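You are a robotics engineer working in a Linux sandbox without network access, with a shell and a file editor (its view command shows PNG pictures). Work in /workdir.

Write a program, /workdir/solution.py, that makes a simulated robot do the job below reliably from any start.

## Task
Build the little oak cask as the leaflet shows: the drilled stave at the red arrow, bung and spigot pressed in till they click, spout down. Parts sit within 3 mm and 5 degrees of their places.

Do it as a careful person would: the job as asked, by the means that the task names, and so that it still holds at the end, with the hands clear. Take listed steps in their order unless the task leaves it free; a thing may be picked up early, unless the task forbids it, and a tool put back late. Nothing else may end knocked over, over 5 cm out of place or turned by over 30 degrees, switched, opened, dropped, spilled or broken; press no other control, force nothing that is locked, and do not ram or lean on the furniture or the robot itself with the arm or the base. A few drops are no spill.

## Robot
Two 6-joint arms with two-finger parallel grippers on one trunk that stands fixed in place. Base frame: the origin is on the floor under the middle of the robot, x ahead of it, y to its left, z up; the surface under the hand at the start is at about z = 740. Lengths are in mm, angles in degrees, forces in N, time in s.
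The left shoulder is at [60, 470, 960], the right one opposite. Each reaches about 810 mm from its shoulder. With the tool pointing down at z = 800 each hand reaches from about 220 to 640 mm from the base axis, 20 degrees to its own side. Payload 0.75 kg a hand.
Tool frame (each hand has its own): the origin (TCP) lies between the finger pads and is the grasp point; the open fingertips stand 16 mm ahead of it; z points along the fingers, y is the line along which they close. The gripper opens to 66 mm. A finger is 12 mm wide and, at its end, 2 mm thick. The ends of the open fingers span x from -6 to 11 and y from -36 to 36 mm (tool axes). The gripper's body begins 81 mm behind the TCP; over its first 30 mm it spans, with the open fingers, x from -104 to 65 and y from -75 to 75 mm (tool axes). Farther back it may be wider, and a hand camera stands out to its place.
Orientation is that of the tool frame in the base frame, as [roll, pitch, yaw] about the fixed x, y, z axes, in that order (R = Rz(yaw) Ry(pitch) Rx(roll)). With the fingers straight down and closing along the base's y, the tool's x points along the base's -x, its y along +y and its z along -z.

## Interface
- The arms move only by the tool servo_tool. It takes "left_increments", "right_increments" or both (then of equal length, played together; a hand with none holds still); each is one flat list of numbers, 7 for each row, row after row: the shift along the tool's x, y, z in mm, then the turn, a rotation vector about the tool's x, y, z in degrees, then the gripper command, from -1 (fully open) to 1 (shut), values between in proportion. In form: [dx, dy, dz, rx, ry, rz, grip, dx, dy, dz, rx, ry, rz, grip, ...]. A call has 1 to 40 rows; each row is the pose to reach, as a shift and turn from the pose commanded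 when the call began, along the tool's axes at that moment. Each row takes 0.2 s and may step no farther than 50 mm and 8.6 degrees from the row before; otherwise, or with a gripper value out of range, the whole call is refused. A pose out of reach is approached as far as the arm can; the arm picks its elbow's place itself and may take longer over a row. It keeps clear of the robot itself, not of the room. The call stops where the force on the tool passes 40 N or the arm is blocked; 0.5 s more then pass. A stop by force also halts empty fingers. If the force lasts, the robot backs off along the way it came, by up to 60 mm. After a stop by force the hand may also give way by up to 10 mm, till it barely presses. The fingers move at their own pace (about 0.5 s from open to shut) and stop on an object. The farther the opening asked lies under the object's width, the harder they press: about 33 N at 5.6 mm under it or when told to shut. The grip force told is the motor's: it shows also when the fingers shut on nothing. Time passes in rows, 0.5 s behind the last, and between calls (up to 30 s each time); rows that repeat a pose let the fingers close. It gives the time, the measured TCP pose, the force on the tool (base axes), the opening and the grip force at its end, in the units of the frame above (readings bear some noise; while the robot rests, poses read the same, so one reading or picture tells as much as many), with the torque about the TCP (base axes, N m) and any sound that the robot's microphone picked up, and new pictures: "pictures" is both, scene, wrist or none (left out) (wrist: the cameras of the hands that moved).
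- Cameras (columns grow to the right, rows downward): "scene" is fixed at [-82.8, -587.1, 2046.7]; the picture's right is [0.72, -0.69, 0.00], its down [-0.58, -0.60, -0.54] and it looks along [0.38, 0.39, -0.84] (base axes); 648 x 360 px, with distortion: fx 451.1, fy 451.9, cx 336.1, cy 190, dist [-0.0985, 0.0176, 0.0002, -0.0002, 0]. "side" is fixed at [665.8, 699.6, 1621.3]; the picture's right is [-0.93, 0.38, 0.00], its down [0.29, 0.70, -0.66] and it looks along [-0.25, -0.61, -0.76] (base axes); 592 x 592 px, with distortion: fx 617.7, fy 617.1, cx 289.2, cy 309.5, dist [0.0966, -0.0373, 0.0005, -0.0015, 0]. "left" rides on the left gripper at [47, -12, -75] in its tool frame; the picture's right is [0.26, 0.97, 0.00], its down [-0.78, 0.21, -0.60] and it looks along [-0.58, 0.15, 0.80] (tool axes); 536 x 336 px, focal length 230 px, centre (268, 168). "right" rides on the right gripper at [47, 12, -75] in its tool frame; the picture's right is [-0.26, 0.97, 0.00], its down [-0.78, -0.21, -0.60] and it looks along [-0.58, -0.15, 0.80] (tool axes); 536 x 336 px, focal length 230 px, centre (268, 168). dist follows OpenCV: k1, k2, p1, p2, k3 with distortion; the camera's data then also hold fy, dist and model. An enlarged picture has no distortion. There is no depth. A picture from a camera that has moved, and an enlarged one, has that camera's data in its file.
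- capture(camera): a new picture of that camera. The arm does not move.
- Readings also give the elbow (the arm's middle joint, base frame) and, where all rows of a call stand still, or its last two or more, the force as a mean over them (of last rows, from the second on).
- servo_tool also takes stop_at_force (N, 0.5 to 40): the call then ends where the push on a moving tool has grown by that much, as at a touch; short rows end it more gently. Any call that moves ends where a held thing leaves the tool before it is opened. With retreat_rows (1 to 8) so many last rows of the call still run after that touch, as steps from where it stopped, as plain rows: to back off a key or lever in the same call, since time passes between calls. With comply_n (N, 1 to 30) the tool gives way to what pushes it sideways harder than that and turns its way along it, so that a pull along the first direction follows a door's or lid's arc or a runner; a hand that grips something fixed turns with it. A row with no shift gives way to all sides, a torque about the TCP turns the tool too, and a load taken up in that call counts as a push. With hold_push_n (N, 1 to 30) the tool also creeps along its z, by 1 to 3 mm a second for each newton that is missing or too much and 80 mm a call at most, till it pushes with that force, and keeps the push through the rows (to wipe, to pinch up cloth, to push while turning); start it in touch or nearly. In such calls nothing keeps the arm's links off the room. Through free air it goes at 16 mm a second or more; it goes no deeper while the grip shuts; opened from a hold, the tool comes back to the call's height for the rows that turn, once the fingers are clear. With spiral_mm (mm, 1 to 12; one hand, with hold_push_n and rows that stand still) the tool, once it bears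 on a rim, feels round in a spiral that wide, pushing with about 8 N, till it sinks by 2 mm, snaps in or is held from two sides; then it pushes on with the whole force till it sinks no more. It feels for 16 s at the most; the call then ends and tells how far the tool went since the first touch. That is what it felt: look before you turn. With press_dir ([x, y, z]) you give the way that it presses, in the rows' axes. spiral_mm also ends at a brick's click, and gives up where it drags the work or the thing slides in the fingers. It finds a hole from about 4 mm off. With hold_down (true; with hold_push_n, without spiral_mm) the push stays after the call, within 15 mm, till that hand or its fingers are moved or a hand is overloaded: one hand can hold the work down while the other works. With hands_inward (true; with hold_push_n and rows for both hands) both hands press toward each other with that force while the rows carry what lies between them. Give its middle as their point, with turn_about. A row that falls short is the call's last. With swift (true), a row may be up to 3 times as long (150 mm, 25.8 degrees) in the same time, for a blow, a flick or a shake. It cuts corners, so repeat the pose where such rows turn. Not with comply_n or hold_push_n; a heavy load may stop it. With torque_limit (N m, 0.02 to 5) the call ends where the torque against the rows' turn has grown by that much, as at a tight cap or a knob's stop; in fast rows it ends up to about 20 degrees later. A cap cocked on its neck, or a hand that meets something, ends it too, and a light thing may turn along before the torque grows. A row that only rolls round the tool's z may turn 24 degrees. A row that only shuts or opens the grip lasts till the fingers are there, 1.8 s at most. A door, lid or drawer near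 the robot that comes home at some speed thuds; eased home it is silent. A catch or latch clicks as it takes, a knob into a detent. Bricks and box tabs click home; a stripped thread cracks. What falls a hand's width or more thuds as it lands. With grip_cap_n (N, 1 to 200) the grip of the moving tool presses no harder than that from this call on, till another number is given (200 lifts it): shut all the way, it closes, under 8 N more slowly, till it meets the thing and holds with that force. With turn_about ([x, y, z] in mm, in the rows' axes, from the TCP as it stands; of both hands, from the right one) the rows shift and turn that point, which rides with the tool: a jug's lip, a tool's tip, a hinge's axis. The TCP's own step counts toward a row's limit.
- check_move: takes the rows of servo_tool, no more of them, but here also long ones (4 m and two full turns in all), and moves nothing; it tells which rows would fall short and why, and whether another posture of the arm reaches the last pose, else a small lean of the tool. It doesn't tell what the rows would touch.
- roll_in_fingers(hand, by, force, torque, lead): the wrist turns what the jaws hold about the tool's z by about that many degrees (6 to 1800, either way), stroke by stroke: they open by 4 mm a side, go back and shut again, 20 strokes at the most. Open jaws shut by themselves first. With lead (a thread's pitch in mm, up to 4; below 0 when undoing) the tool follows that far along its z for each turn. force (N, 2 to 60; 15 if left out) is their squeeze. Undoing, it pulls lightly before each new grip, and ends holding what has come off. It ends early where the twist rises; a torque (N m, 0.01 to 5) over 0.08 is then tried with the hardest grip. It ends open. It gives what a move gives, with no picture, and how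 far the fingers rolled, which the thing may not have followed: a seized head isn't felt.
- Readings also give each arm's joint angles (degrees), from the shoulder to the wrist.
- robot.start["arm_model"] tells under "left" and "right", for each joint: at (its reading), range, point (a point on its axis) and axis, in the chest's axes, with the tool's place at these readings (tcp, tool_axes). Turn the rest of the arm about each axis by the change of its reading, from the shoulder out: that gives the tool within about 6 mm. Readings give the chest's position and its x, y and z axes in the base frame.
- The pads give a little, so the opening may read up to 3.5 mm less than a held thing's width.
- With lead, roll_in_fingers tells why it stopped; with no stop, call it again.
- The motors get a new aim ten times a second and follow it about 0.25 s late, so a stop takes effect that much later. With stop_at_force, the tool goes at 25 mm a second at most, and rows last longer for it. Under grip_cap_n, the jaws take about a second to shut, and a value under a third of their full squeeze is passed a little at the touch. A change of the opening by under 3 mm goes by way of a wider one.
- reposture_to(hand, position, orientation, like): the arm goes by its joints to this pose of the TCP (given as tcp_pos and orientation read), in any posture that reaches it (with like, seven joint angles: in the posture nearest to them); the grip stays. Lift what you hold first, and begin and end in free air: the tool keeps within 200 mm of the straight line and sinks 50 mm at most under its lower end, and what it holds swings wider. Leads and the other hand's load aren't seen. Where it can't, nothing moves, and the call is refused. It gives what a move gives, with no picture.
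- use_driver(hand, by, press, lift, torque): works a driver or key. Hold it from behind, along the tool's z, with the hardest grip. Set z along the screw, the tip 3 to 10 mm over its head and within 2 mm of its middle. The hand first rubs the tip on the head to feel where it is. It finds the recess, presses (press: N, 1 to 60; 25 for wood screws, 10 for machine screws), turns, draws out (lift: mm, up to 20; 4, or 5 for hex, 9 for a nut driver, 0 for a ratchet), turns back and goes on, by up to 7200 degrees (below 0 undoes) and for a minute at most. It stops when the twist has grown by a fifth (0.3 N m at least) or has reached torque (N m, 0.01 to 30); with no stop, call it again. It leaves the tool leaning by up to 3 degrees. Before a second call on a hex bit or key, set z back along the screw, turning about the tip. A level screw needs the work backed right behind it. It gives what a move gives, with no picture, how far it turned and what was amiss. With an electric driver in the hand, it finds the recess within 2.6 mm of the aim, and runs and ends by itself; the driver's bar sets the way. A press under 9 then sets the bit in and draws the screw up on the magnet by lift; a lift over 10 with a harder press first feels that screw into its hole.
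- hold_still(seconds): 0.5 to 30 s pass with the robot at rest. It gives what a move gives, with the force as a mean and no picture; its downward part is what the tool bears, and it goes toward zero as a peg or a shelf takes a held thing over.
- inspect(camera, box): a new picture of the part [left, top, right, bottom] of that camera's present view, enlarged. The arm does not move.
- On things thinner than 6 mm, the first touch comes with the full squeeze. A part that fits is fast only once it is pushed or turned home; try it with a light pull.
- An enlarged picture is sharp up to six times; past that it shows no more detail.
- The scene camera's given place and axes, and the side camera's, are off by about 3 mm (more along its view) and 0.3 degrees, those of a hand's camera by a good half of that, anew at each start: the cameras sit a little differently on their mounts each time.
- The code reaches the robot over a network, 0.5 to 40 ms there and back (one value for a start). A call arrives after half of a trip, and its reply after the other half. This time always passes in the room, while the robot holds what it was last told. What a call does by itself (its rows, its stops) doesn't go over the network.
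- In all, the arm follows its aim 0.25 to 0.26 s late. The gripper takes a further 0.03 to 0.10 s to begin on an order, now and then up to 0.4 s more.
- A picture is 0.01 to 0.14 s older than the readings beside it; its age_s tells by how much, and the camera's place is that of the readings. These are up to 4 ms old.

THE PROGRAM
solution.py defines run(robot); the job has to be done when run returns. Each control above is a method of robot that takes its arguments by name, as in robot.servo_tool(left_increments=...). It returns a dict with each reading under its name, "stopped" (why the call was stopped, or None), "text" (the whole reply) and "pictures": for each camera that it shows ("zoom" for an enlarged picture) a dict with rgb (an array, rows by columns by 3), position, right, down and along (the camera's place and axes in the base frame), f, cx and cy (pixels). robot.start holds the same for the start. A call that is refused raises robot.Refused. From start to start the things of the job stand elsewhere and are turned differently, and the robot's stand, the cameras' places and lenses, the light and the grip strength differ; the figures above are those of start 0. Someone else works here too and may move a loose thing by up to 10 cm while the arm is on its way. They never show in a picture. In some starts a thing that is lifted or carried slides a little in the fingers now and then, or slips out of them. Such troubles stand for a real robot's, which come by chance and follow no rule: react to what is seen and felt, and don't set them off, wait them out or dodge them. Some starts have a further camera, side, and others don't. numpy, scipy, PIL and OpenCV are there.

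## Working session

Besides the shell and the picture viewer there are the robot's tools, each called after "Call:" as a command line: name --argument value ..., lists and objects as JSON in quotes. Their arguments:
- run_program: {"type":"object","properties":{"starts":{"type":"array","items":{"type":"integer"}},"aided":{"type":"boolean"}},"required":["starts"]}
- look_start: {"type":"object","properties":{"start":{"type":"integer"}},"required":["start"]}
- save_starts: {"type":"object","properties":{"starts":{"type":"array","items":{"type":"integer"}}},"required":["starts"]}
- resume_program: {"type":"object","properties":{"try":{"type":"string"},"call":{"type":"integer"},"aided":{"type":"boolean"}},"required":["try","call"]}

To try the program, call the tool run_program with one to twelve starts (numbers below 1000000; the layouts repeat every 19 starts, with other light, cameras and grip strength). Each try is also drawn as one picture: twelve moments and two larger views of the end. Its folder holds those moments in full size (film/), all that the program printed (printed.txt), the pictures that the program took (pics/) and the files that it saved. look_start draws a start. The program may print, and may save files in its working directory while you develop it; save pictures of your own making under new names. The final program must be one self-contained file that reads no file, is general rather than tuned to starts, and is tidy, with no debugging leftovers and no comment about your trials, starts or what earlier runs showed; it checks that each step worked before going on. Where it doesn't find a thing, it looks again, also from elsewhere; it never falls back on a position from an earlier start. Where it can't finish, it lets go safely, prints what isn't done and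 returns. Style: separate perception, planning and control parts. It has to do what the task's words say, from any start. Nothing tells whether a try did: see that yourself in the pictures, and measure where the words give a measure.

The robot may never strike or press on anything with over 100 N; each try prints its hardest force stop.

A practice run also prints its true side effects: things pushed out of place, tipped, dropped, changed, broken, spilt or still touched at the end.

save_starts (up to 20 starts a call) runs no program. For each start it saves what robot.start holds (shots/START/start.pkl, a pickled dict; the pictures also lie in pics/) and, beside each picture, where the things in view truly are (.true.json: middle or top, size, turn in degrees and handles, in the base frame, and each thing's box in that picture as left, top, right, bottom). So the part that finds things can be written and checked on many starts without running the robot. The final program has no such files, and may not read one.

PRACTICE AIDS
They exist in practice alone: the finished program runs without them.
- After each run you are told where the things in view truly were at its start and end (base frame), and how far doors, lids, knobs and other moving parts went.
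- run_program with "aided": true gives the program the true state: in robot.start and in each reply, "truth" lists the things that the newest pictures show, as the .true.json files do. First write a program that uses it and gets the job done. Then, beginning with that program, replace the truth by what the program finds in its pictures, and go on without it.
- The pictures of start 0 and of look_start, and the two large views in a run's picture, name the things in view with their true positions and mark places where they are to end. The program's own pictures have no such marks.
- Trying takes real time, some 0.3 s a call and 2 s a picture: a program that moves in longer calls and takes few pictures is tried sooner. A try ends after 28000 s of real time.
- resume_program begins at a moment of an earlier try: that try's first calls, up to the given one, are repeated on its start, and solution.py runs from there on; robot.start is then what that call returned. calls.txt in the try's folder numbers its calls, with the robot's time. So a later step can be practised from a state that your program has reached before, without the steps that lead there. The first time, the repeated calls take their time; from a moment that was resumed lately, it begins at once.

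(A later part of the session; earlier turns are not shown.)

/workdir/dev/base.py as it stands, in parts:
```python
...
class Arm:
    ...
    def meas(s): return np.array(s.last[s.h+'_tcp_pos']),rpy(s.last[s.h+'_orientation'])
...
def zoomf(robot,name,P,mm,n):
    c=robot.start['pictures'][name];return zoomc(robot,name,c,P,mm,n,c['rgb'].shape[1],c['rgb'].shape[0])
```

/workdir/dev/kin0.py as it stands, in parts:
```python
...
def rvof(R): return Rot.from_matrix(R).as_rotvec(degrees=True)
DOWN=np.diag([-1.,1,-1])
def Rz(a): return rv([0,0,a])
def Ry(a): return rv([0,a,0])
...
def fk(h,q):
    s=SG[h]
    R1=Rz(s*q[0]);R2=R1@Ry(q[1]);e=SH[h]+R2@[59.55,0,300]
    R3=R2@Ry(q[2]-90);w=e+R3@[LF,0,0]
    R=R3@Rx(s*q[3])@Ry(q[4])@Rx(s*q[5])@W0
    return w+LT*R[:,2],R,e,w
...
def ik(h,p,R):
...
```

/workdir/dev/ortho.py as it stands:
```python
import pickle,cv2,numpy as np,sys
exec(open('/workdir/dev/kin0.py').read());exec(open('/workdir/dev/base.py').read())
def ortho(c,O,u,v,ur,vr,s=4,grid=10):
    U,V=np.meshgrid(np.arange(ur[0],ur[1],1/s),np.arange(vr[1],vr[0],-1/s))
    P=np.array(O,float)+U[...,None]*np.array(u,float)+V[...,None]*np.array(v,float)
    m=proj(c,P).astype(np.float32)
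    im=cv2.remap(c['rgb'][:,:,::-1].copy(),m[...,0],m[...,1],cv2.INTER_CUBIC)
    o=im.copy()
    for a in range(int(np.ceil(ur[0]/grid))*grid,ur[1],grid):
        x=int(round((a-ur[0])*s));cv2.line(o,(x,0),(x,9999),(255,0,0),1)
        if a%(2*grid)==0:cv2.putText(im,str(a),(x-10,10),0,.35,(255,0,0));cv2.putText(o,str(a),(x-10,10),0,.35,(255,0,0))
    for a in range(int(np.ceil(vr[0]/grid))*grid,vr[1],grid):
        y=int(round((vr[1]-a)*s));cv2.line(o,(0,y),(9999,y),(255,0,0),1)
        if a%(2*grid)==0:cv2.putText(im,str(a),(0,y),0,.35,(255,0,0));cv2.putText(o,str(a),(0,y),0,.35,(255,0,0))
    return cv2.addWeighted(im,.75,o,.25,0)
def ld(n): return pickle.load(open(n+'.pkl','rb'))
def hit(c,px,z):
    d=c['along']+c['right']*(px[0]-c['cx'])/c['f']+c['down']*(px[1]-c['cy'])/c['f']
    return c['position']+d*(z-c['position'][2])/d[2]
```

View /workdir/tmp/m.png

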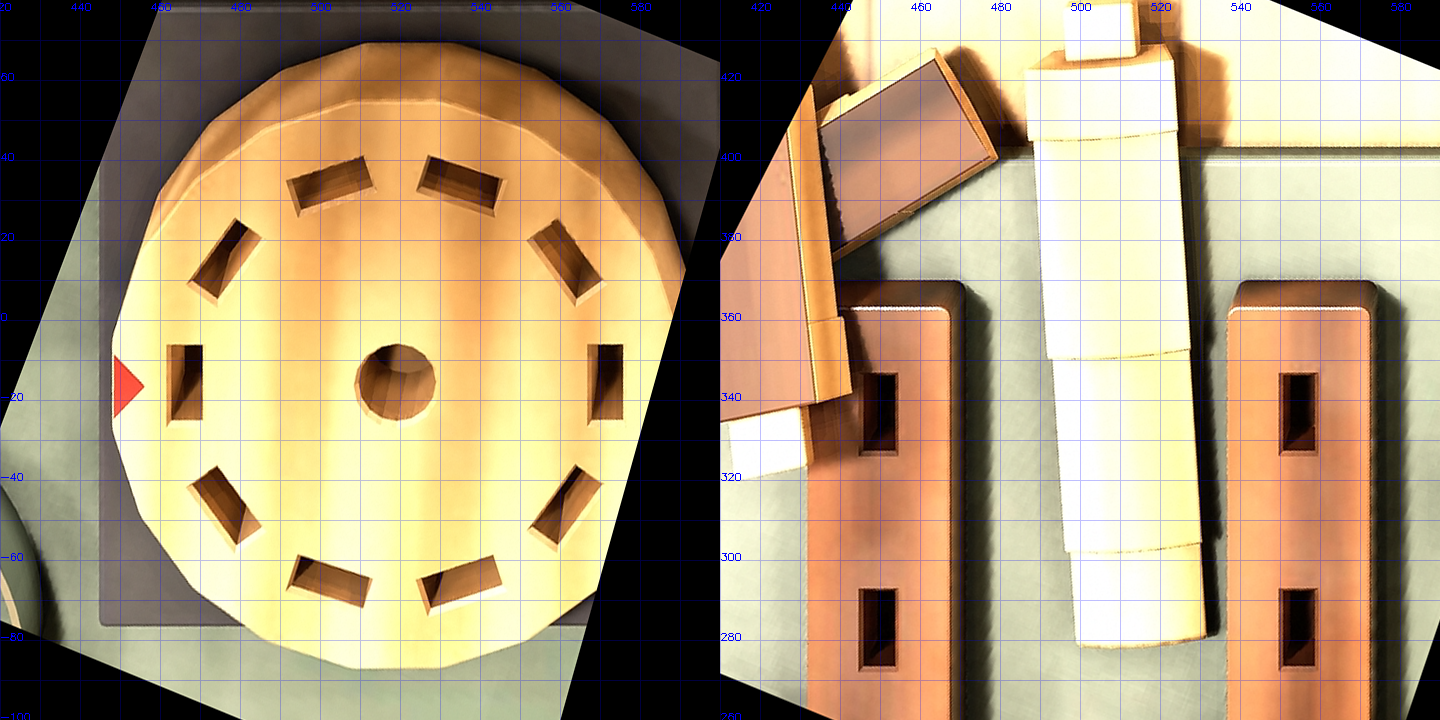

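```bash
cd /workdir; mkdir -p src; cat > src/a_geom.py <<'E'
import itertools

import cv2
import numpy as np
from scipy.spatial import ConvexHull
from scipy.spatial.transform import Rotation

# ======================================================================================
# Geometry. Lengths are in mm and angles in degrees; a pose is a 4 x 4 matrix.
# ======================================================================================

X, Y, Z = np.eye(3)


def norm(v):
    return np.linalg.norm(v, axis=-1)


def unit(v):
    v = np.asarray(v, float)
    return v / np.maximum(norm(v), 1e-12)[..., None]


def rot(vector):
    """The rotation matrix of a rotation vector."""
    return cv2.Rodrigues(np.radians(np.asarray(vector, float)))[0]


def rotvec(matrix):
    return Rotation.from_matrix(matrix[:3, :3]).as_rotvec(degrees=True)


def pose(position=(0, 0, 0), rotation=None):
    result = np.eye(4)
    result[:3, 3] = position
    if rotation is not None:
        result[:3, :3] = rotation
    return result


def turn(vector):
    return pose(rotation=rot(vector))


def frame(position, z, y):
    """The pose whose z axis lies along z and whose y axis lies as near as it can to y."""
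    z = unit(z)
    x = unit(np.cross(y, z))
    return pose(position, np.column_stack([x, np.cross(z, x), z]))


def inv(p):
    return pose(-p[:3, :3].T @ p[:3, 3], p[:3, :3].T)


def apply(p, points):
    return np.asarray(points, float) @ p[:3, :3].T + p[:3, 3]


def nudged(p, twist):
    """The pose shifted by twist[:3] and turned about its origin by twist[3:], in base axes."""
    return pose(p[:3, 3] + twist[:3], rot(twist[3:]) @ p[:3, :3])


def twist_between(a, b):
    return np.r_[b[:3, 3] - a[:3, 3], rotvec(b[:3, :3] @ a[:3, :3].T)]


def gap(a, b):
    """How far two poses lie apart: (mm, degrees)."""
    twist = twist_between(a, b)
    return norm(twist[:3]), norm(twist[3:])


def angle(a, b):
    return np.degrees(np.arccos(np.clip(unit(a) @ unit(b), -1, 1)))


def heading(degrees):
    return np.array([np.cos(np.radians(degrees)), np.sin(np.radians(degrees)), 0.0])


def azimuth(v):
    return np.degrees(np.arctan2(v[1], v[0]))


def box(x0, x1, y0, y1, z0, z1):
    return np.array(list(itertools.product((x0, x1), (y0, y1), (z0, z1))), float)


def circle(radius, z, sides=24, start=0.0):
    return np.array([radius * heading(start + 360 * k / sides) + z * Z for k in range(sides)])


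def lathe(profile, sides=24, start=0.0):
    """The corners of a round body, from (radius, z) pairs."""
    return np.vstack([circle(radius, z, sides, start) for radius, z in profile])


def rectangle(half_x, half_y, z):
    return np.array([[half_x, half_y, z], [-half_x, half_y, z],
                     [-half_x, -half_y, z], [half_x, -half_y, z]], float)


class Solid:
    """A convex body: its corners, its faces as planes, and its edges with their faces."""

    def __init__(self, corners):
        self.corners = np.asarray(corners, float)
        hull = ConvexHull(self.corners)
        planes = hull.equations
        _, first = np.unique(np.round(planes * [200, 200, 200, 5]) + 0.0, axis=0, return_index=True)
        self.planes = planes[first]
        self.centre = (self.corners.min(0) + self.corners.max(0)) / 2
        self.radius = norm(self.corners - self.centre).max()
        self.edges = []
        for i, (simplex, neighbours) in enumerate(zip(hull.simplices, hull.neighbors)):
            for k, j in enumerate(neighbours):
                if i < j and planes[i, :3] @ planes[j, :3] < 0.9995:
                    self.edges.append((*np.delete(simplex, k), planes[i, :3], planes[j, :3]))

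    def distance(self, points):
        """A lower bound of the points' distances, negative inside."""
        return (points @ self.planes[:, :3].T + self.planes[:, 3]).max(1)

    def hides(self, eye, points, slack):
        """Which points lie behind this body as seen from the eye; slack grows the body."""
        rays = points - eye
        to_centre = self.centre - eye
        along = np.clip(rays @ to_centre / np.einsum("ij,ij->i", rays, rays), 0, 1)
        near = np.flatnonzero(norm(rays * along[:, None] - to_centre) < self.radius + abs(slack))
        hidden = np.zeros(len(points), bool)
        if len(near):
            outside = self.planes[:, :3] @ eye + self.planes[:, 3] - slack
            rate = rays[near] @ self.planes[:, :3].T
            crossing = -outside / np.where(np.abs(rate) < 1e-9, 1e-9, rate)
            enter = np.where(rate < 0, crossing, 0).max(1)
            leave = np.where(rate >= 0, crossing, 1).min(1)
            hidden[near] = enter < leave
        return hidden


class Shape:
    """A thing's form: convex solids, and points along the edges that a camera can show.

    marks are (corners of a closed line, normal) pairs: rims of holes and painted outlines.
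    A plain shape hides and blocks things, but its solids' edges are not sought in pictures.
    """

    def __init__(self, solids, marks=(), spacing=3.0, plain=False):
        self.solids = [Solid(corners) for corners in solids]
        lines = [] if plain else [(s.corners[a], s.corners[b], n1, n2)
                                  for s in self.solids for a, b, n1, n2 in s.edges]
        for loop, normal in marks:
            normals = np.broadcast_to(normal, np.shape(loop))
            lines += [(a, b, n, n) for a, b, n in zip(loop, np.roll(loop, -1, 0), normals)]
        rows = []
        for a, b, n1, n2 in lines:
            length = norm(b - a)
            if length > 1.2:
                count = max(1, round(length / spacing))
                rows += [np.r_[a + (b - a) * (k + 0.5) / count, (b - a) / length, n1, n2]
                         for k in range(count)]
        rows = np.array(rows).reshape(-1, 12)
        if len(rows):
            above = rows[:, :3] + 0.3 * unit(rows[:, 6:9] + rows[:, 9:])
            rows = rows[np.all([s.distance(above) > 0 for s in self.solids], 0)] if solids else rows
        self.points, self.tangents, self.normal1, self.normal2 = np.split(rows, 4, 1)
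        bend = np.einsum("ij,ij->i", self.normal1, self.normal2)
        self.rounded = (bend > 0.85) & (bend < 0.99999)
        corners = np.vstack([s.corners for s in self.solids] or [self.points])
        self.low, self.high = corners.min(0), corners.max(0)
        self.centre = (self.low + self.high) / 2
        self.radius = norm(corners - self.centre).max()

    def facing(self, eye):
        """The edge points that face the eye; of rounded surfaces, those on the outline."""
        to_eye = eye - self.points
        front1 = np.einsum("ij,ij->i", self.normal1, to_eye) > 0
        front2 = np.einsum("ij,ij->i", self.normal2, to_eye) > 0
        return np.flatnonzero(np.where(self.rounded, front1 != front2, front1 | front2))

    def hides(self, eye, points, slack):
        hidden = np.zeros(len(points), bool)
        for solid in self.solids:
            hidden |= solid.hides(eye, points, slack)
        return hidden

    def distance(self, points):
        return np.min([solid.distance(points) for solid in self.solids], 0)


class Body:
    """A shape at a pose."""

    def __init__(self, name, shape, at):
        self.name, self.shape, self.pose = name, shape, at

    @property
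    def centre(self):
        return apply(self.pose, self.shape.centre)

    def hides(self, eye, points, slack):
        to_body = inv(self.pose)
        return self.shape.hides(apply(to_body, eye), apply(to_body, points), slack)

    def distance(self, points):
        return self.shape.distance(apply(inv(self.pose), points))
E
cat > dev/meas.py <<'E'
# multi-view edge fit with shape parameters (development only)
import pickle,sys
exec(open('/workdir/src/a_geom.py').read())
class V:
    def __init__(s,n,sig=(3,3)):
        c=pickle.load(open(n+'.pkl','rb')) if isinstance(n,str) else n;s.c=c;s.n=n;s.rgb=c['rgb']
        s.f,s.cx,s.cy=c['f'],c['cx'],c['cy']
        R=np.column_stack([c['right'],c['down'],c['along']]);u,_,vt=np.linalg.svd(R);s.pose=pose(c['position'],u@vt)
        L=cv2.GaussianBlur(np.log(s.rgb.astype(np.float32)+25),(0,0),0.9)
        s.gx=cv2.Scharr(L,-1,1,0)/32;s.gy=cv2.Scharr(L,-1,0,1)/32
    def project(s,P,T=None):
        q=apply(inv(s.pose if T is None else T),P);return q[...,:2]/q[...,2:]*s.f+[s.cx-.5,s.cy-.5]
def draw(v,bodies,sc=2,col=(0,255,0),im=None):
    if im is None: im=cv2.resize(v.rgb[:,:,::-1],None,fx=sc,fy=sc,interpolation=cv2.INTER_CUBIC)
    eye=v.pose[:3,3]
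    for b in bodies:
        i=b.shape.facing(apply(inv(b.pose),eye));P=apply(b.pose,b.shape.points[i])
        h=np.zeros(len(P),bool)
        for o in bodies:h|=o.hides(eye,P,-0.15)
        h|=apply(inv(v.pose),P)[:,2]<5
        for u in (v.project(P[~h])+.5)*sc-.5:
            if np.abs(u).max()<5000:cv2.circle(im,(int(round(u[0]*16)),int(round(u[1]*16))),12,col,-1,cv2.LINE_AA,4)
    return im
E
cat > dev/kitparams.py <<'E'
def stave_solids(p):
    # frame: origin at the middle of the shoulder over the tenon, x outward, z up
    r0=p['rs'];xi=p['xi'];out=[]
    zs=[0,p['z1'],p['z2'],p['z3'],p['z4']]
    for k in range(4):
        R=p['r%d'%k];a=p['ha']
        sec=[(xi,-p['wi']),(xi,p['wi'])]+[(R*np.cos(np.radians(t))-r0,R*np.sin(np.radians(t))) for t in np.linspace(-a,a,7)]
        out.append(np.array([(x,y,z) for z in zs[k:k+2] for x,y in sec]))
    out.append(box(-p['tx'],p['tx'],-p['ty'],p['ty'],-p['tl'],0))
    return out
SP=dict(rs=52.5,xi=-6,wi=14.5,ha=17,r0=63,r1=60.5,r2=58,r3=55.5,z1=18,z2=73,z3=123,z4=150,tx=4,ty=9,tl=14)
E
python3 - <<'E'
exec(open('dev/meas.py').read());exec(open('dev/kitparams.py').read())
exec(open('dev/ortho.py').read().replace("exec(open('/workdir/dev/kin0.py').read());",""))
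e='runs/006_start0/'
ims=[ortho(ld(e+n),[0,0,z],[1,0,0],[0,1,0],ur,vr,8,5) for n,z,ur,vr in [('s05',764,(475,540),(345,450)),('s06',761,(480,545),(265,370))]]
c=ld(e+'s06')
ims.append(ortho(ld(e+'s11'),[0,0,918],[1,0,0],[0,1,0],(420,485),(110,215),8,5))
cv2.imwrite('tmp/m.png',np.hstack(ims))
E
```

```text
(no output)
```

View /workdir/tmp/m.png

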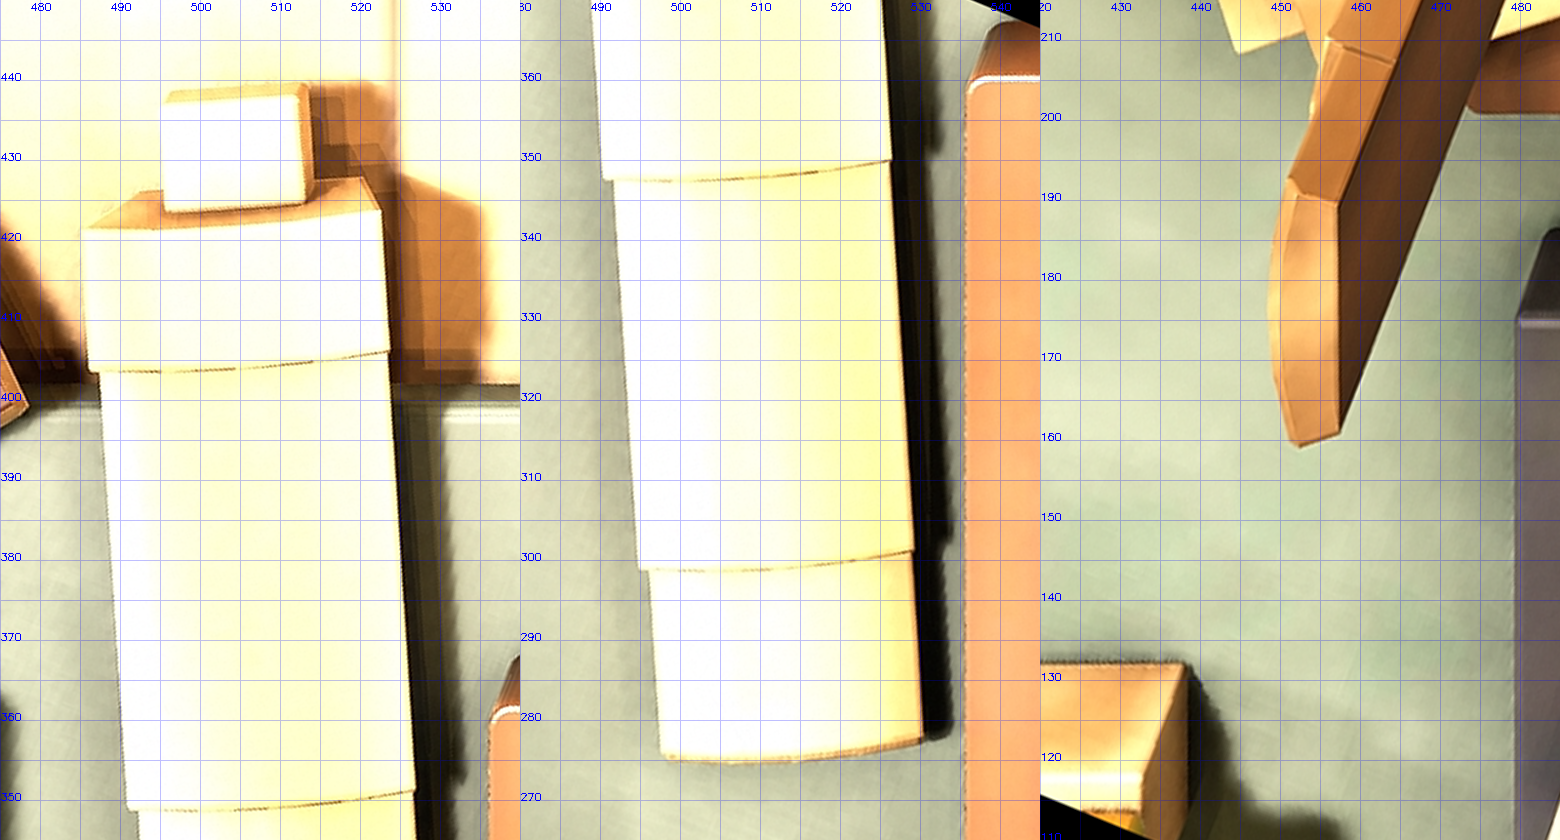

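```bash
cd /workdir; cat >> dev/base.py <<'E'
def jgo(a,p,R,g=None,hold=0,**kw):
    # joint-interpolated move
    sols=ik(a.h,np.array(p,float),R); assert sols,('no ik',p)
    q0=min(ik(a.h,a.p,a.R),key=lambda q:np.abs(q-a.q).max());q1=min(sols,key=lambda q:np.abs(q-q0).max())
    if g is not None:a.g=g
    for n in range(1,40):
        P=[fk(a.h,q0+(q1-q0)*k/n)[:2] for k in range(n+1)]
        if all(np.linalg.norm(P[k][0]-P[k+1][0])<40 and np.linalg.norm(rvof(P[k][1].T@P[k+1][1]))<8 for k in range(n)):break
    return a.rows(P[1:]+[P[-1]]*hold,**kw)
def aim(h,T,dist,az,el,roll):
    # tool pose whose camera sees T (a little above the finger tips) from dist
    s=1 if h=='left' else -1
    d=np.array([np.cos(np.radians(el))*np.cos(np.radians(az)),np.cos(np.radians(el))*np.sin(np.radians(az)),-np.sin(np.radians(el))])
    y=np.array([-np.sin(np.radians(az)),np.cos(np.radians(az)),0]);R=np.column_stack([np.cross(y,d),y,d])@Rz(roll)@Ry(22)
    C=np.array(T)-d*dist
    return C-R@[47,-12*s,-75],R
def keep(n,r,c):
    pickle.dump(dict(r['pictures'][c],read={k:v for k,v in r.items() if k!='pictures'}),open(n+'.pkl','wb'))
E
cat dev/kin0.py dev/base.py > solution.py; cat >> solution.py <<'E'
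def run(robot):
    import builtins
    t0=time.time()
    R=Arm(robot,'right');L=Arm(robot,'left')
    log=open('log.txt','w');pr=builtins.print
    builtins.print=lambda *a:pr(*a,file=log,flush=True)
    B=[521,-5,788]
    zoomf(robot,'side',B,200,'side_base');zoomf(robot,'scene',B,200,'scene_base')
    rng=np.random.default_rng(0)
    for A,O,sg,park in((R,L,1,[300,420,1050]),(L,R,-1,[300,-420,1050])):
        jgo(O,park,Rz(-sg*10)@DOWN)
        k=0
        while k<30:
            p,M=aim(A.h,np.array(B)+rng.normal(0,15,3),rng.uniform(250,400),sg*47+rng.uniform(-70,70),rng.uniform(30,88),rng.choice([0,0,180])+rng.uniform(-40,40))
            so=ik(A.h,p,M)
            if not so or p[2]<(890 if sg>0 else 960) or p[0]>560:continue
            q=min(so,key=lambda q:np.abs(q-A.q).max())
            if np.abs(q-A.q).max()>130 or abs(q[4])<12 or np.sign(q[4])!=np.sign(A.q[4]):continue
            if min(fk(A.h,A.q+(q-A.q)*t)[0][2] for t in np.linspace(0,1,10))<(885 if sg>0 else 950):continue
            r=jgo(A,p,M,pictures='wrist');keep(f'cal_{A.h}_{k:02d}',r,A.h);k+=1
    pr(time.time()-t0)
E
```

```text
(no output)
```

Call:
run_program --starts '[0,17]'

```text
start 0: the program ran to its end; ended at 172 s after 64 calls; force stops 0; side effects: none; picture: runs/007_start0/film.png
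truly, at the start (base frame, mm): tap stave middle [447.0, 170.0, 836.0], turned -90.0 degrees; oak stave middle [474.0, 140.0, 776.0], turned -72.0 degrees; oak stave middle [507.0, 350.0, 758.0], turned -176.0 degrees; oak stave middle [672.0, 308.0, 755.0], turned -89.0 degrees; oak stave middle [552.0, 224.0, 836.0], turned -90.0 degrees; oak stave middle [628.0, 254.0, 763.0], turned 154.0 degrees; oak stave middle [639.0, 70.0, 753.0], turned 31.0 degrees; oak stave middle [397.0, 364.0, 756.0], turned 121.0 degrees; oak stave middle [412.0, 404.0, 764.0], turned -169.0 degrees; oak stave middle [460.0, 228.0, 774.0], turned 80.0 degrees; iron hoop middle [566.0, -406.0, 760.0], turned 19.0 degrees; steel hoop middle [359.0, -115.0, 758.0], turned 96.0 degrees; brass hoop middle [355.0, -335.0, 758.0], turned -30.0 degrees; charred stick middle [358.0, 223.0, 813.0], turned -90.0 degrees; cask lid middle [600.0, -199.0, 766.0], turned -16.0 degrees; cork bung middle [321.0, 145.0, 764.0], turned -43.0 degrees
truly, at the end (base frame, mm): tap stave middle [447.0, 170.0, 836.0], turned -90.0 degrees; oak stave middle [474.0, 140.0, 776.0], turned -72.0 degrees; oak stave middle [507.0, 350.0, 758.0], turned -176.0 degrees; oak stave middle [672.0, 308.0, 755.0], turned -89.0 degrees; oak stave middle [552.0, 224.0, 836.0], turned -90.0 degrees; oak stave middle [628.0, 254.0, 763.0], turned 154.0 degrees; oak stave middle [639.0, 70.0, 753.0], turned 31.0 degrees; oak stave middle [397.0, 364.0, 756.0], turned 121.0 degrees; oak stave middle [412.0, 404.0, 764.0], turned -169.0 degrees; oak stave middle [460.0, 228.0, 774.0], turned 80.0 degrees; iron hoop middle [566.0, -406.0, 760.0], turned 19.0 degrees; steel hoop middle [359.0, -115.0, 758.0], turned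 96.0 degrees; brass hoop middle [355.0, -335.0, 758.0], turned -30.0 degrees; charred stick middle [358.0, 223.0, 813.0], turned -90.0 degrees; cask lid middle [600.0, -199.0, 766.0], turned -16.0 degrees; cork bung middle [321.0, 145.0, 764.0], turned -43.0 degrees
261.02353405952454

start 17: the program ran to its end; ended at 172 s after 64 calls; force stops 0; side effects: none; picture: runs/007_start17/film.png
truly, at the start (base frame, mm): tap stave middle [447.0, 170.0, 836.0], turned -90.0 degrees; oak stave middle [447.0, 116.0, 836.0], turned -90.0 degrees; oak stave middle [683.0, 352.0, 754.0], turned -91.0 degrees; oak stave middle [592.0, 320.0, 767.0], turned 72.0 degrees; oak stave middle [427.0, 227.0, 778.0], turned 63.0 degrees; oak stave middle [583.0, 243.0, 773.0], turned 61.0 degrees; oak stave middle [578.0, 149.0, 775.0], turned -94.0 degrees; oak stave middle [399.0, 355.0, 766.0], turned -165.0 degrees; oak stave middle [447.0, 278.0, 836.0], turned -90.0 degrees; oak stave middle [408.0, 234.0, 756.0], turned 1.0 degrees; iron hoop middle [577.0, -340.0, 760.0], turned -177.0 degrees; steel hoop middle [401.0, -200.0, 758.0], turned -90.0 degrees; brass hoop middle [357.0, -361.0, 758.0], turned 125.0 degrees; charred stick middle [358.0, 223.0, 813.0], turned -90.0 degrees; cask lid middle [543.0, -179.0, 766.0], turned -12.0 degrees; cork bung middle [364.0, 122.0, 762.0], turned -160.0 degrees
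truly, at the end (base frame, mm): tap stave middle [447.0, 170.0, 836.0], turned -90.0 degrees; oak stave middle [447.0, 116.0, 836.0], turned -90.0 degrees; oak stave middle [683.0, 352.0, 754.0], turned -91.0 degrees; oak stave middle [592.0, 320.0, 767.0], turned 72.0 degrees; oak stave middle [427.0, 227.0, 778.0], turned 63.0 degrees; oak stave middle [583.0, 243.0, 773.0], turned 61.0 degrees; oak stave middle [578.0, 149.0, 775.0], turned -94.0 degrees; oak stave middle [399.0, 355.0, 766.0], turned -165.0 degrees; oak stave middle [447.0, 278.0, 836.0], turned -90.0 degrees; oak stave middle [408.0, 234.0, 756.0], turned 1.0 degrees; iron hoop middle [577.0, -340.0, 760.0], turned -177.0 degrees; steel hoop middle [401.0, -200.0, 758.0], turned -90.0 degrees; brass hoop middle [357.0, -361.0, 758.0], turned 125.0 degrees; charred stick middle [358.0, 223.0, 813.0], turned -90.0 degrees; cask lid middle [543.0, -179.0, 766.0], turned -12.0 degrees; cork bung middle [364.0, 122.0, 762.0], turned -160.0 degrees
265.2377738952637
```

```bash
cd /workdir/runs; ls; cd 007*; cut -c1-150 log.txt | head -40; ls -la --time-style=full-iso . ../008* | grep -E "log.txt|side_base.pkl"
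```

```text
002_start0
003_start0
004_start0
005_start0
006_start0
007_start0
007_start17bash: cd: too many arguments
cut: log.txt: No such file or directory
ls: cannot access '../008*': No such file or directory
```

```bash
cd /workdir; cat >> dev/meas.py <<'E'
def peaks(v,uv,nrm,r):
    off=np.arange(-r,r+.01,0.75,dtype=np.float32)
    m=(uv[:,None,:]+nrm[:,None,:]*off[None,:,None]).astype(np.float32)
    gx=cv2.remap(v.gx,m[...,0],m[...,1],cv2.INTER_LINEAR);gy=cv2.remap(v.gy,m[...,0],m[...,1],cv2.INTER_LINEAR)
    nx,ny=nrm[:,0,None,None],nrm[:,1,None,None]
    a=((gx*nx+gy*ny)**2).sum(-1);b=((gy*nx-gx*ny)**2).sum(-1);g=np.sqrt(a)
    pk=(g[:,1:-1]>g[:,:-2])&(g[:,1:-1]>=g[:,2:])
    sub=.5*(g[:,:-2]-g[:,2:])/np.minimum(g[:,:-2]-2*g[:,1:-1]+g[:,2:],-1e-9)
    w=(a/(a+6*b+0.03**2))[:,1:-1]**2*pk
    d=off[1:-1]+.75*np.clip(sub,-.5,.5)
    k=np.argsort(-w,1)[:,:min(8,w.shape[1])]
    return np.take_along_axis(d,k,1),np.take_along_axis(w,k,1)
def vis(v,b,bodies):
    eye=v.pose[:3,3];i=b.shape.facing(apply(inv(b.pose),eye));P=apply(b.pose,b.shape.points[i])
    q=apply(inv(v.pose),P);u=v.project(P);H,W=v.rgb.shape[:2]
    ok=(q[:,2]>20)&(u[:,0]>3)&(u[:,0]<W-4)&(u[:,1]>3)&(u[:,1]<H-4);i=i[ok];P=P[ok];u=u[ok]
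    h=np.zeros(len(P),bool)
    for o in bodies:h|=o.hides(eye,P,-0.15)
    if hasattr(v,'mask'):h|=v.mask[u[:,1].round().astype(int),u[:,0].round().astype(int)]
    return i[~h]
def lin(v,b,i):
    P=apply(b.pose,b.shape.points[i]);T=b.shape.tangents[i]@b.pose[:3,:3].T
    u=v.project(P);t=unit(v.project(P+.1*T)-u);n=np.c_[-t[:,1],t[:,0]]
    q=apply(inv(v.pose),P);g=np.c_[n,-(n*q[:,:2]).sum(1)/q[:,2]]*(v.f/q[:,2:])@v.pose[:3,:3].T
    return P,u,n,g
def em(J,D,W,H0,g0,s0,s1=0.8,steps=10):
    th=np.zeros(J.shape[1])
    for s in np.geomspace(s0,s1,steps):
        e=D-(J@th)[:,None];w=W*np.exp(-.5*(e/s)**2);tot=w.sum(1);w/= (tot+0.15)[:,None]
        a=w.sum(1)/s**2/3;y=(w*D).sum(1)/s**2/3
        th=np.linalg.solve((J.T*a)@J+H0,J.T@y+g0)
    e=D-(J@th)[:,None]
    return th,(W*np.exp(-.5*(e/1.0)**2)).max(1)
def fitcam(v,bodies,radii=(12,5,3)):
    for r in radii:
        Js,Ds,Ws=[],[],[]
        for b in bodies:
            i=vis(v,b,bodies)
            if not len(i):continue
            P,u,n,g=lin(v,b,i);D,W=peaks(v,u,n,r)
            Js.append(-np.c_[g,np.radians(np.cross(P-v.pose[:3,3],g))]);Ds.append(D);Ws.append(W)
        if not Js:return 0
        th,sc=em(np.vstack(Js),np.vstack(Ds),np.vstack(Ws),np.diag([1/8**2]*3+[1/2**2]*3),0,r/2)
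        v.pose=nudged(v.pose,th)
    return sc.mean()
def coarse(v,bodies,R=40):
    # image shift search
    U,N=[],[]
    for b in bodies:
        i=vis(v,b,bodies)
        if len(i):P,u,n,g=lin(v,b,i);U.append(u);N.append(n)
    U=np.vstack(U);N=np.vstack(N);k=np.round(np.arctan2(N[:,1],N[:,0])/np.pi*8).astype(int)%8
    S=np.zeros((2*R+1,2*R+1))
    for j in range(8):
        nx,ny=np.cos(j*np.pi/8),np.sin(j*np.pi/8)
        a=((v.gx*nx+v.gy*ny)**2).sum(-1);b=((v.gy*nx-v.gx*ny)**2).sum(-1)
        m=np.pad(cv2.GaussianBlur((a/(a+6*b+.05**2)).astype(np.float32),(0,0),1.5),R+1)
        for x,y in U[k==j].round().astype(int):S+=m[y+1:y+2*R+2,x+1:x+2*R+2]
    y,x=np.unravel_index(S.argmax(),S.shape);c=v.project(bodies[0].pose[:3,3])
    ray=lambda u:v.pose[:3,:3]@unit(np.r_[(u-[v.cx,v.cy])/v.f,1])
    v.pose=nudged(v.pose,np.r_[0,0,0,np.degrees(np.cross(ray(c+[x-R,y-R]),ray(c)))])
def bundle(views,make,par,free,poses,prior_cam,iters=4,r=3,pprior=3.,fixed=()):
    # make(par)->list of shapes (same topology); poses list; cameras free with priors (pose0, sig)
    for it in range(iters):
        sh=make(par);bodies=[Body('',s,p) for s,p in zip(sh,poses)]
        dP=[]
        for k in free:
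            s2=make(dict(par,**{k:par[k]+0.02}));row=[]
            for a,b in zip(sh,s2):
                from scipy.spatial import cKDTree
                dd,j=cKDTree(np.c_[b.points,np.abs(b.tangents)*2]).query(np.c_[a.points,np.abs(a.tangents)*2])
                d=b.points[j]-a.points;d-=a.tangents*(d*a.tangents).sum(1)[:,None];d[norm(d)>0.1]=0;row.append(d/0.02)
            dP.append(row)
        nv,nb,nf=len(views),len(bodies),len(free);n=6*nv+6*nb+nf
        Js,Ds,Ws=[],[],[]
        for a,v in enumerate(views):
            for c,b in enumerate(bodies):
                i=vis(v,b,bodies)
                if not len(i):continue
                P,u,nn,g=lin(v,b,i);D,W=peaks(v,u,nn,r);J=np.zeros((len(i),n))
                J[:,6*a:6*a+6]=-np.c_[g,np.radians(np.cross(P-v.pose[:3,3],g))]
                J[:,6*nv+6*c:6*nv+6*c+6]=np.c_[g,np.radians(np.cross(P-b.pose[:3,3],g))]
                for f in range(nf):J[:,6*nv+6*nb+f]=((dP[f][c][i]@b.pose[:3,:3].T)*g).sum(1)
                Js.append(J);Ds.append(D);Ws.append(W)
        H=np.zeros(n);g0=np.zeros(n)
        for a,v in enumerate(views):
            p0,sg=prior_cam[a];H[6*a:6*a+6]=1/np.repeat(sg,3)**2;g0[6*a:6*a+6]=H[6*a:6*a+6]*twist_between(v.pose,p0)
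        H[6*nv:6*nv+6*nb]=1/5**2;H[6*nv+6*nb:]=1/pprior**2
        for c,dofs in fixed:H[6*nv+6*c+np.array(dofs)]=1e6
        th,sc=em(np.vstack(Js),np.vstack(Ds),np.vstack(Ws),np.diag(H),g0,r/2,0.7,6)
        for a,v in enumerate(views):v.pose=nudged(v.pose,th[6*a:6*a+6])
        for c in range(nb):poses[c]=nudged(poses[c],th[6*nv+6*c:6*nv+6*c+6])
        for f,k in enumerate(free):par[k]+=th[6*nv+6*nb+f]
        print(it,round(sc.mean(),3),{k:round(float(par[k]),2) for k in free})
    return [Body('',s,p) for s,p in zip(make(par),poses)]
def darkmask(v):
    m=(cv2.GaussianBlur(v.rgb,(0,0),2).max(-1)<48).astype(np.uint8);m=cv2.morphologyEx(m,cv2.MORPH_OPEN,np.ones((9,9)))
    return cv2.dilate(m,np.ones((9,9)))>0
E
cat >> dev/kitparams.py <<'E'
def base_shape(p):
    marks=[(apply(turn(36*k*Z),rectangle(p['sx'],p['sy'],0)+p['rs']*X),Z) for k in range(10)]
    marks+=[(circle(p['rh'],0,16),Z),(np.array([[-p['a0'],0,0],[-p['a1'],p['aw'],0],[-p['a1'],-p['aw'],0]]),Z)]
    return Shape([lathe([(p['R'],0),(p['R'],-p['h'])],20,9),box(-p['w'],p['w'],-p['w'],p['w'],-p['H'],-p['h'])],marks)
BP=dict(sx=5,sy=10,rs=52.5,rh=10,a0=63,a1=70.5,aw=8,R=72.3,h=18,w=80,H=38)
def rack_shape(p):
    return Shape([box(-p['kw'],p['kw'],-p['kl'],p['kl'],-p['kh'],0)],[(rectangle(p['kx'],p['ky'],0)+p['kp']*k*Y,Z) for k in range(-2,3)])
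BP.update(kw=18,kl=132,kh=18,kx=5,ky=10.3,kp=54)
E
cat > tmp/t1.py <<'E'
exec(open('dev/meas.py').read());exec(open('dev/kitparams.py').read())
import glob
B=[Body('',base_shape(BP),pose([521,-5,788]))]
out=[];ims=[]
for f in sorted(glob.glob('runs/007_start0/cal_*.pkl')):
    v=V(f[:-4]);v.p0=v.pose.copy();v.mask=darkmask(v);coarse(v,B);sc=fitcam(v,B,(8,5,3))
    print(f[-12:-4],round(sc,2),twist_between(v.p0,v.pose).round(1),end=' | ')
    if sc>.5:out.append(v)
    ims.append(draw(v,B,1))
cv2.imwrite('tmp/m.png',np.vstack([np.hstack(ims[i:i+15:5]) for i in (0,15,30,45)]))
pickle.dump([(v.n,v.pose) for v in out],open('tmp/reg0.pkl','wb'))
E
time python3 tmp/t1.py; cut -c1-150 runs/007_start0/log.txt | head -20
```

```text
_left_00 0.58 [ 1.9 16.9  3.1  0.1  1.  -1.2] | _left_01 0.56 [ 7.4 18.6  5.1 -0.5  1.1 -0.9] | _left_02 0.54 [ 5.5 20.7  6.4  0.2  2.3 -1.4] | _left_03 0.55 [-1.1 19.8 -2.2 -1.2  0.3 -1.2] | _left_04 0.59 [ 2.1 17.8 -1.6 -0.7  0.1 -2.2] | _left_05 0.54 [ 9.2 18.3  5.  -0.3  1.  -1.4] | _left_06 0.57 [-0.5 18.7  0.2 -1.3 -0.1 -0.1] | _left_07 0.52 [ 6.  20.5  4.6 -0.4  3.  -1.3] | _left_08 0.5 [ 4.7 20.3  4.9 -0.3  2.  -1.7] | _left_09 0.57 [ 8.6 20.8  2.9  0.5  2.5  0.7] | _left_10 0.58 [ 7.4 19.5  1.2  0.9  1.4  1.3] | _left_11 0.6 [ 1.6 17.2 -4.4  1.2  0.1  0. ] | _left_12 0.55 [12.8 19.7  1.9  1.1  2.6 -0.7] | _left_13 0.54 [ 5.7 20.   3.1  0.6  2.4 -1.7] | _left_14 0.54 [ 6.7 16.4  3.7  0.5  2.2 -0.7] | _left_15 0.59 [ 2.5 20.1 -3.   0.4  1.4 -0.1] | _left_16 0.6 [ 2.3 19.5  0.4  0.1  0.1 -1.6] | _left_17 0.53 [ 2.2 20.1 -0.9 -0.2 -0.2 -1.7] | _left_18 0.58 [ 1.3 15.4  2.7 -0.9 -0.2 -0.7] | _left_19 0.59 [ 4.4 20.  -0.  -1.6 -0.8 -1.2] | _left_20 0.59 [ 5.1 26.   1.6 -1.9  1.4 -1.6] | _left_21 0.56 [ 3.4 17.2  0.5 -1.1  0.7 -0.4] | _left_22 0.6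 [ 4.2 22.7 -1.  -0.6  1.2 -1.8] | _left_23 0.54 [ 2.9 18.2  4.9 -1.1 -0.7 -1.8] | _left_24 0.61 [ 3.6 19.1  3.6 -1.7 -0.5 -1.9] | _left_25 0.6 [ 4.  21.6  0.4 -1.3  1.1 -1.1] | _left_26 0.57 [ 2.7 18.   1.7 -1.1  0.5 -1.2] | _left_27 0.58 [ 4.  23.8  1.6 -1.3  0.9 -2.5] | _left_28 0.6 [ 5.5 19.9  2.  -1.5 -1.3 -0.1] | _left_29 0.62 [ 2.7 21.7 -0.  -1.5  0.8 -1. ] | right_00 0.55 [-1.9 29.1  3.3 -0.3 -1.1  1.1] | right_01 0.6 [-0.4 24.6 -8.5 -3.3 -3.5 -0.9] | right_02 0.47 [-5.2 21.3 -1.7 -0.9 -3.1 -1.1] | right_03 0.55 [-6.1 24.6 -3.  -2.9 -1.3 -0.9] | right_04 0.61 [-7.4 26.8  2.6  0.7 -3.8 -0.2] | right_05 0.6 [-0.7 29.2  1.8  0.1 -4.6 -0. ] | right_06 0.64 [-6.1 26.  -5.3 -2.9 -3.5 -1.3] | right_07 0.59 [ 0.1 29.2  2.2  1.1 -3.8 -0.4] | right_08 0.57 [-6.2 19.5 -6.4 -1.6 -2.5  0.2] | right_09 0.51 [-11.5  27.2  -9.3  -3.8  -1.7   1.6] | right_10 0.59 [ -5.3  25.8 -12.3  -4.9  -0.1  -1.2] | right_11 0.55 [-5.6 30.1  0.8  0.4 -2.5  1.2] | right_12 0.54 [-5.4 17.8 -2.2 -0.3 -2.5  1.3] | right_13 0.64 [ -4.5  22.3 -10.1  -3.5  -2.1  -1.8] | right_14 0.61 [-1.1 26.1 -2.7 -0.7 -4.2 -3.3] | right_15 0.61 [-16.7  26.5   2.6   0.5  -5.7  -2.3] | right_16 0.63 [-1.7 27.6 -1.  -2.6 -3.4 -1.7] | right_17 0.61 [-3.  27.5 -1.7 -3.  -3.6 -1.8] | right_18 0.57 [-13.   15.1  -0.    2.4  -4.9  -0.8] | right_19 0.47 [ 0.8 23.2 -1.  -4.1 -1.5  0.6] | right_20 0.53 [-13.2  25.9   2.3   1.   -4.4   0.1] | right_21 0.57 [-4.7 26.9 -5.3 -3.7 -3.9 -0.8] | right_22 0.59 [ 2.  22.8  0.6 -0.7 -2.4  0.8] | right_23 0.56 [-7.  28.9 -4.5 -5.3 -2.2 -2.3] | right_24 0.61 [ 1.7 23.7 -3.2 -2.9 -2.8 -1.1] | right_25 0.56 [-0.7 25.6  1.5  0.2 -4.1  0.8] | right_26 0.56 [-0.4 28.7  1.5 -1.2 -3.   0.2] | right_27 0.62 [-8.4 24.5 -1.6 -2.2 -4.2 -2.5] | right_28 0.62 [-9.  20.5  0.8  0.2 -3.8 -1.9] | right_29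 0.56 [-12.1  26.8   3.7   1.7  -2.3   1.7] | l cmd [ 300.  420. 1050.] err [-0.4 -1.4  0.5] [-0.4 -0.3  0.2] F [4.7, -1.5, 2.5] w 66.0 
r cmd [ 381.4 -126.2  902.7] err [-1.   1.3 -3.7] [-0.4  0.5  0.1] F [4.1, 3.3, -1.7] w 65.6 
r cmd [ 408.  -155.8  991.8] err [-1.  -1.4 -9.7] [-0.4  0.7 -0.2] F [0.1, 1.4, -3.5] w 65.6 
r cmd [479.5 -94.8 941. ] err [-0.6 -2.7  1.5] [ 0.3  0.5 -0.6] F [-5.8, -5.7, -0.8] w 65.6 
r cmd [ 527.4 -178.3  966.4] err [-0.3  1.3 -8.6] [ 0.   1.3 -0.2] F [7.5, 3.9, -0.1] w 65.6 
r cmd [ 418.5  -35.4 1045.3] err [-4.6 -1.9 -0.9] [0.3 0.5 0.2] F [-3.8, -8.1, -2.6] w 65.6 
r cmd [374.6 -30.5 985.1] err [ 2.6 -1.4  4.6] [ 0.4 -0.5  0.3] F [1.1, 2.1, 2.4] w 65.6 
r cmd [ 463.8  -44.8 1069.9] err [ -0.6   0.6 -16.1] [-1.3  1.   0.4] F [-0.2, 1.3, -3.0] w 65.6 
r cmd [357.  -79.3 991.5] err [ 1.4  0.5 -5.8] [ 0.   0.6 -0.6] F [3.8, 6.0, 0.8] w 65.6 
r cmd [462.  -76.5 959.6] err [-2.2  1.2  7.3] [ 0.4 -0.6  0.5] F [-0.6, 0.5, 2.2] w 65.6 
r cmd [ 445.3 -130.9  968.9] err [ 1.1  3.5 -1.9] [0.  0.5 0.6] F [5.9, 3.1, -2.2] w 65.6 
r cmd [ 525.8 -179.7 1038.5] err [-0.3  2.4  1.9] [ 0.7  0.7 -0.4] F [-7.8, -1.3, -0.9] w 65.6 
r cmd [404.5 -89.2 893.4] err [-0.1  0.7 -5.1] [-0.3  0.3 -0.3] F [3.7, 5.2, -3.2] w 65.6 
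r cmd [ 381.1  -81.8 1031.6] err [-0.2  0.6 -4.6] [-0.6  0.   0.4] F [4.4, 4.6, 0.0] w 65.6 
r cmd [ 493.7 -105.2 1031.6] err [ 0.  -2.   0.8] [ 0.2  0.1 -0.1] F [-7.9, -4.5, -2.1] w 65.6 
r cmd [ 442.7  -65.3 1024.1] err [-0.2 -0.8  3. ] [ 0.5  0.1 -0.4] F [-7.2, -8.7, -4.1] w 65.6 
r cmd [465.1  -8.3 996.7] err [ 1.3 -0.9  0.7] [ 0.1  0.2 -0.4] F [-2.2, -3.8, 0.6] w 65.6 
r cmd [ 443.8 -113.3 1008.3] err [ 0.8  3.  -7. ] [-0.5  0.7  0.5] F [7.3, 6.3, 0.5] w 65.6 
r cmd [ 449.8 -132.7 1006.2] err [ 1.   2.4 -6.3] [-0.4  0.8 -0. ] F [8.0, 6.2, 0.6] w 65.6 
r cmd [454.4  16.8 971.6] err [-2.5  0.2  2.2] [ 0.3  0.1 -0.4] F [-4.5, -7.8, 0.0] w 65.6 
real	0m19.408s
user	0m15.143s
sys	0m3.881s
```

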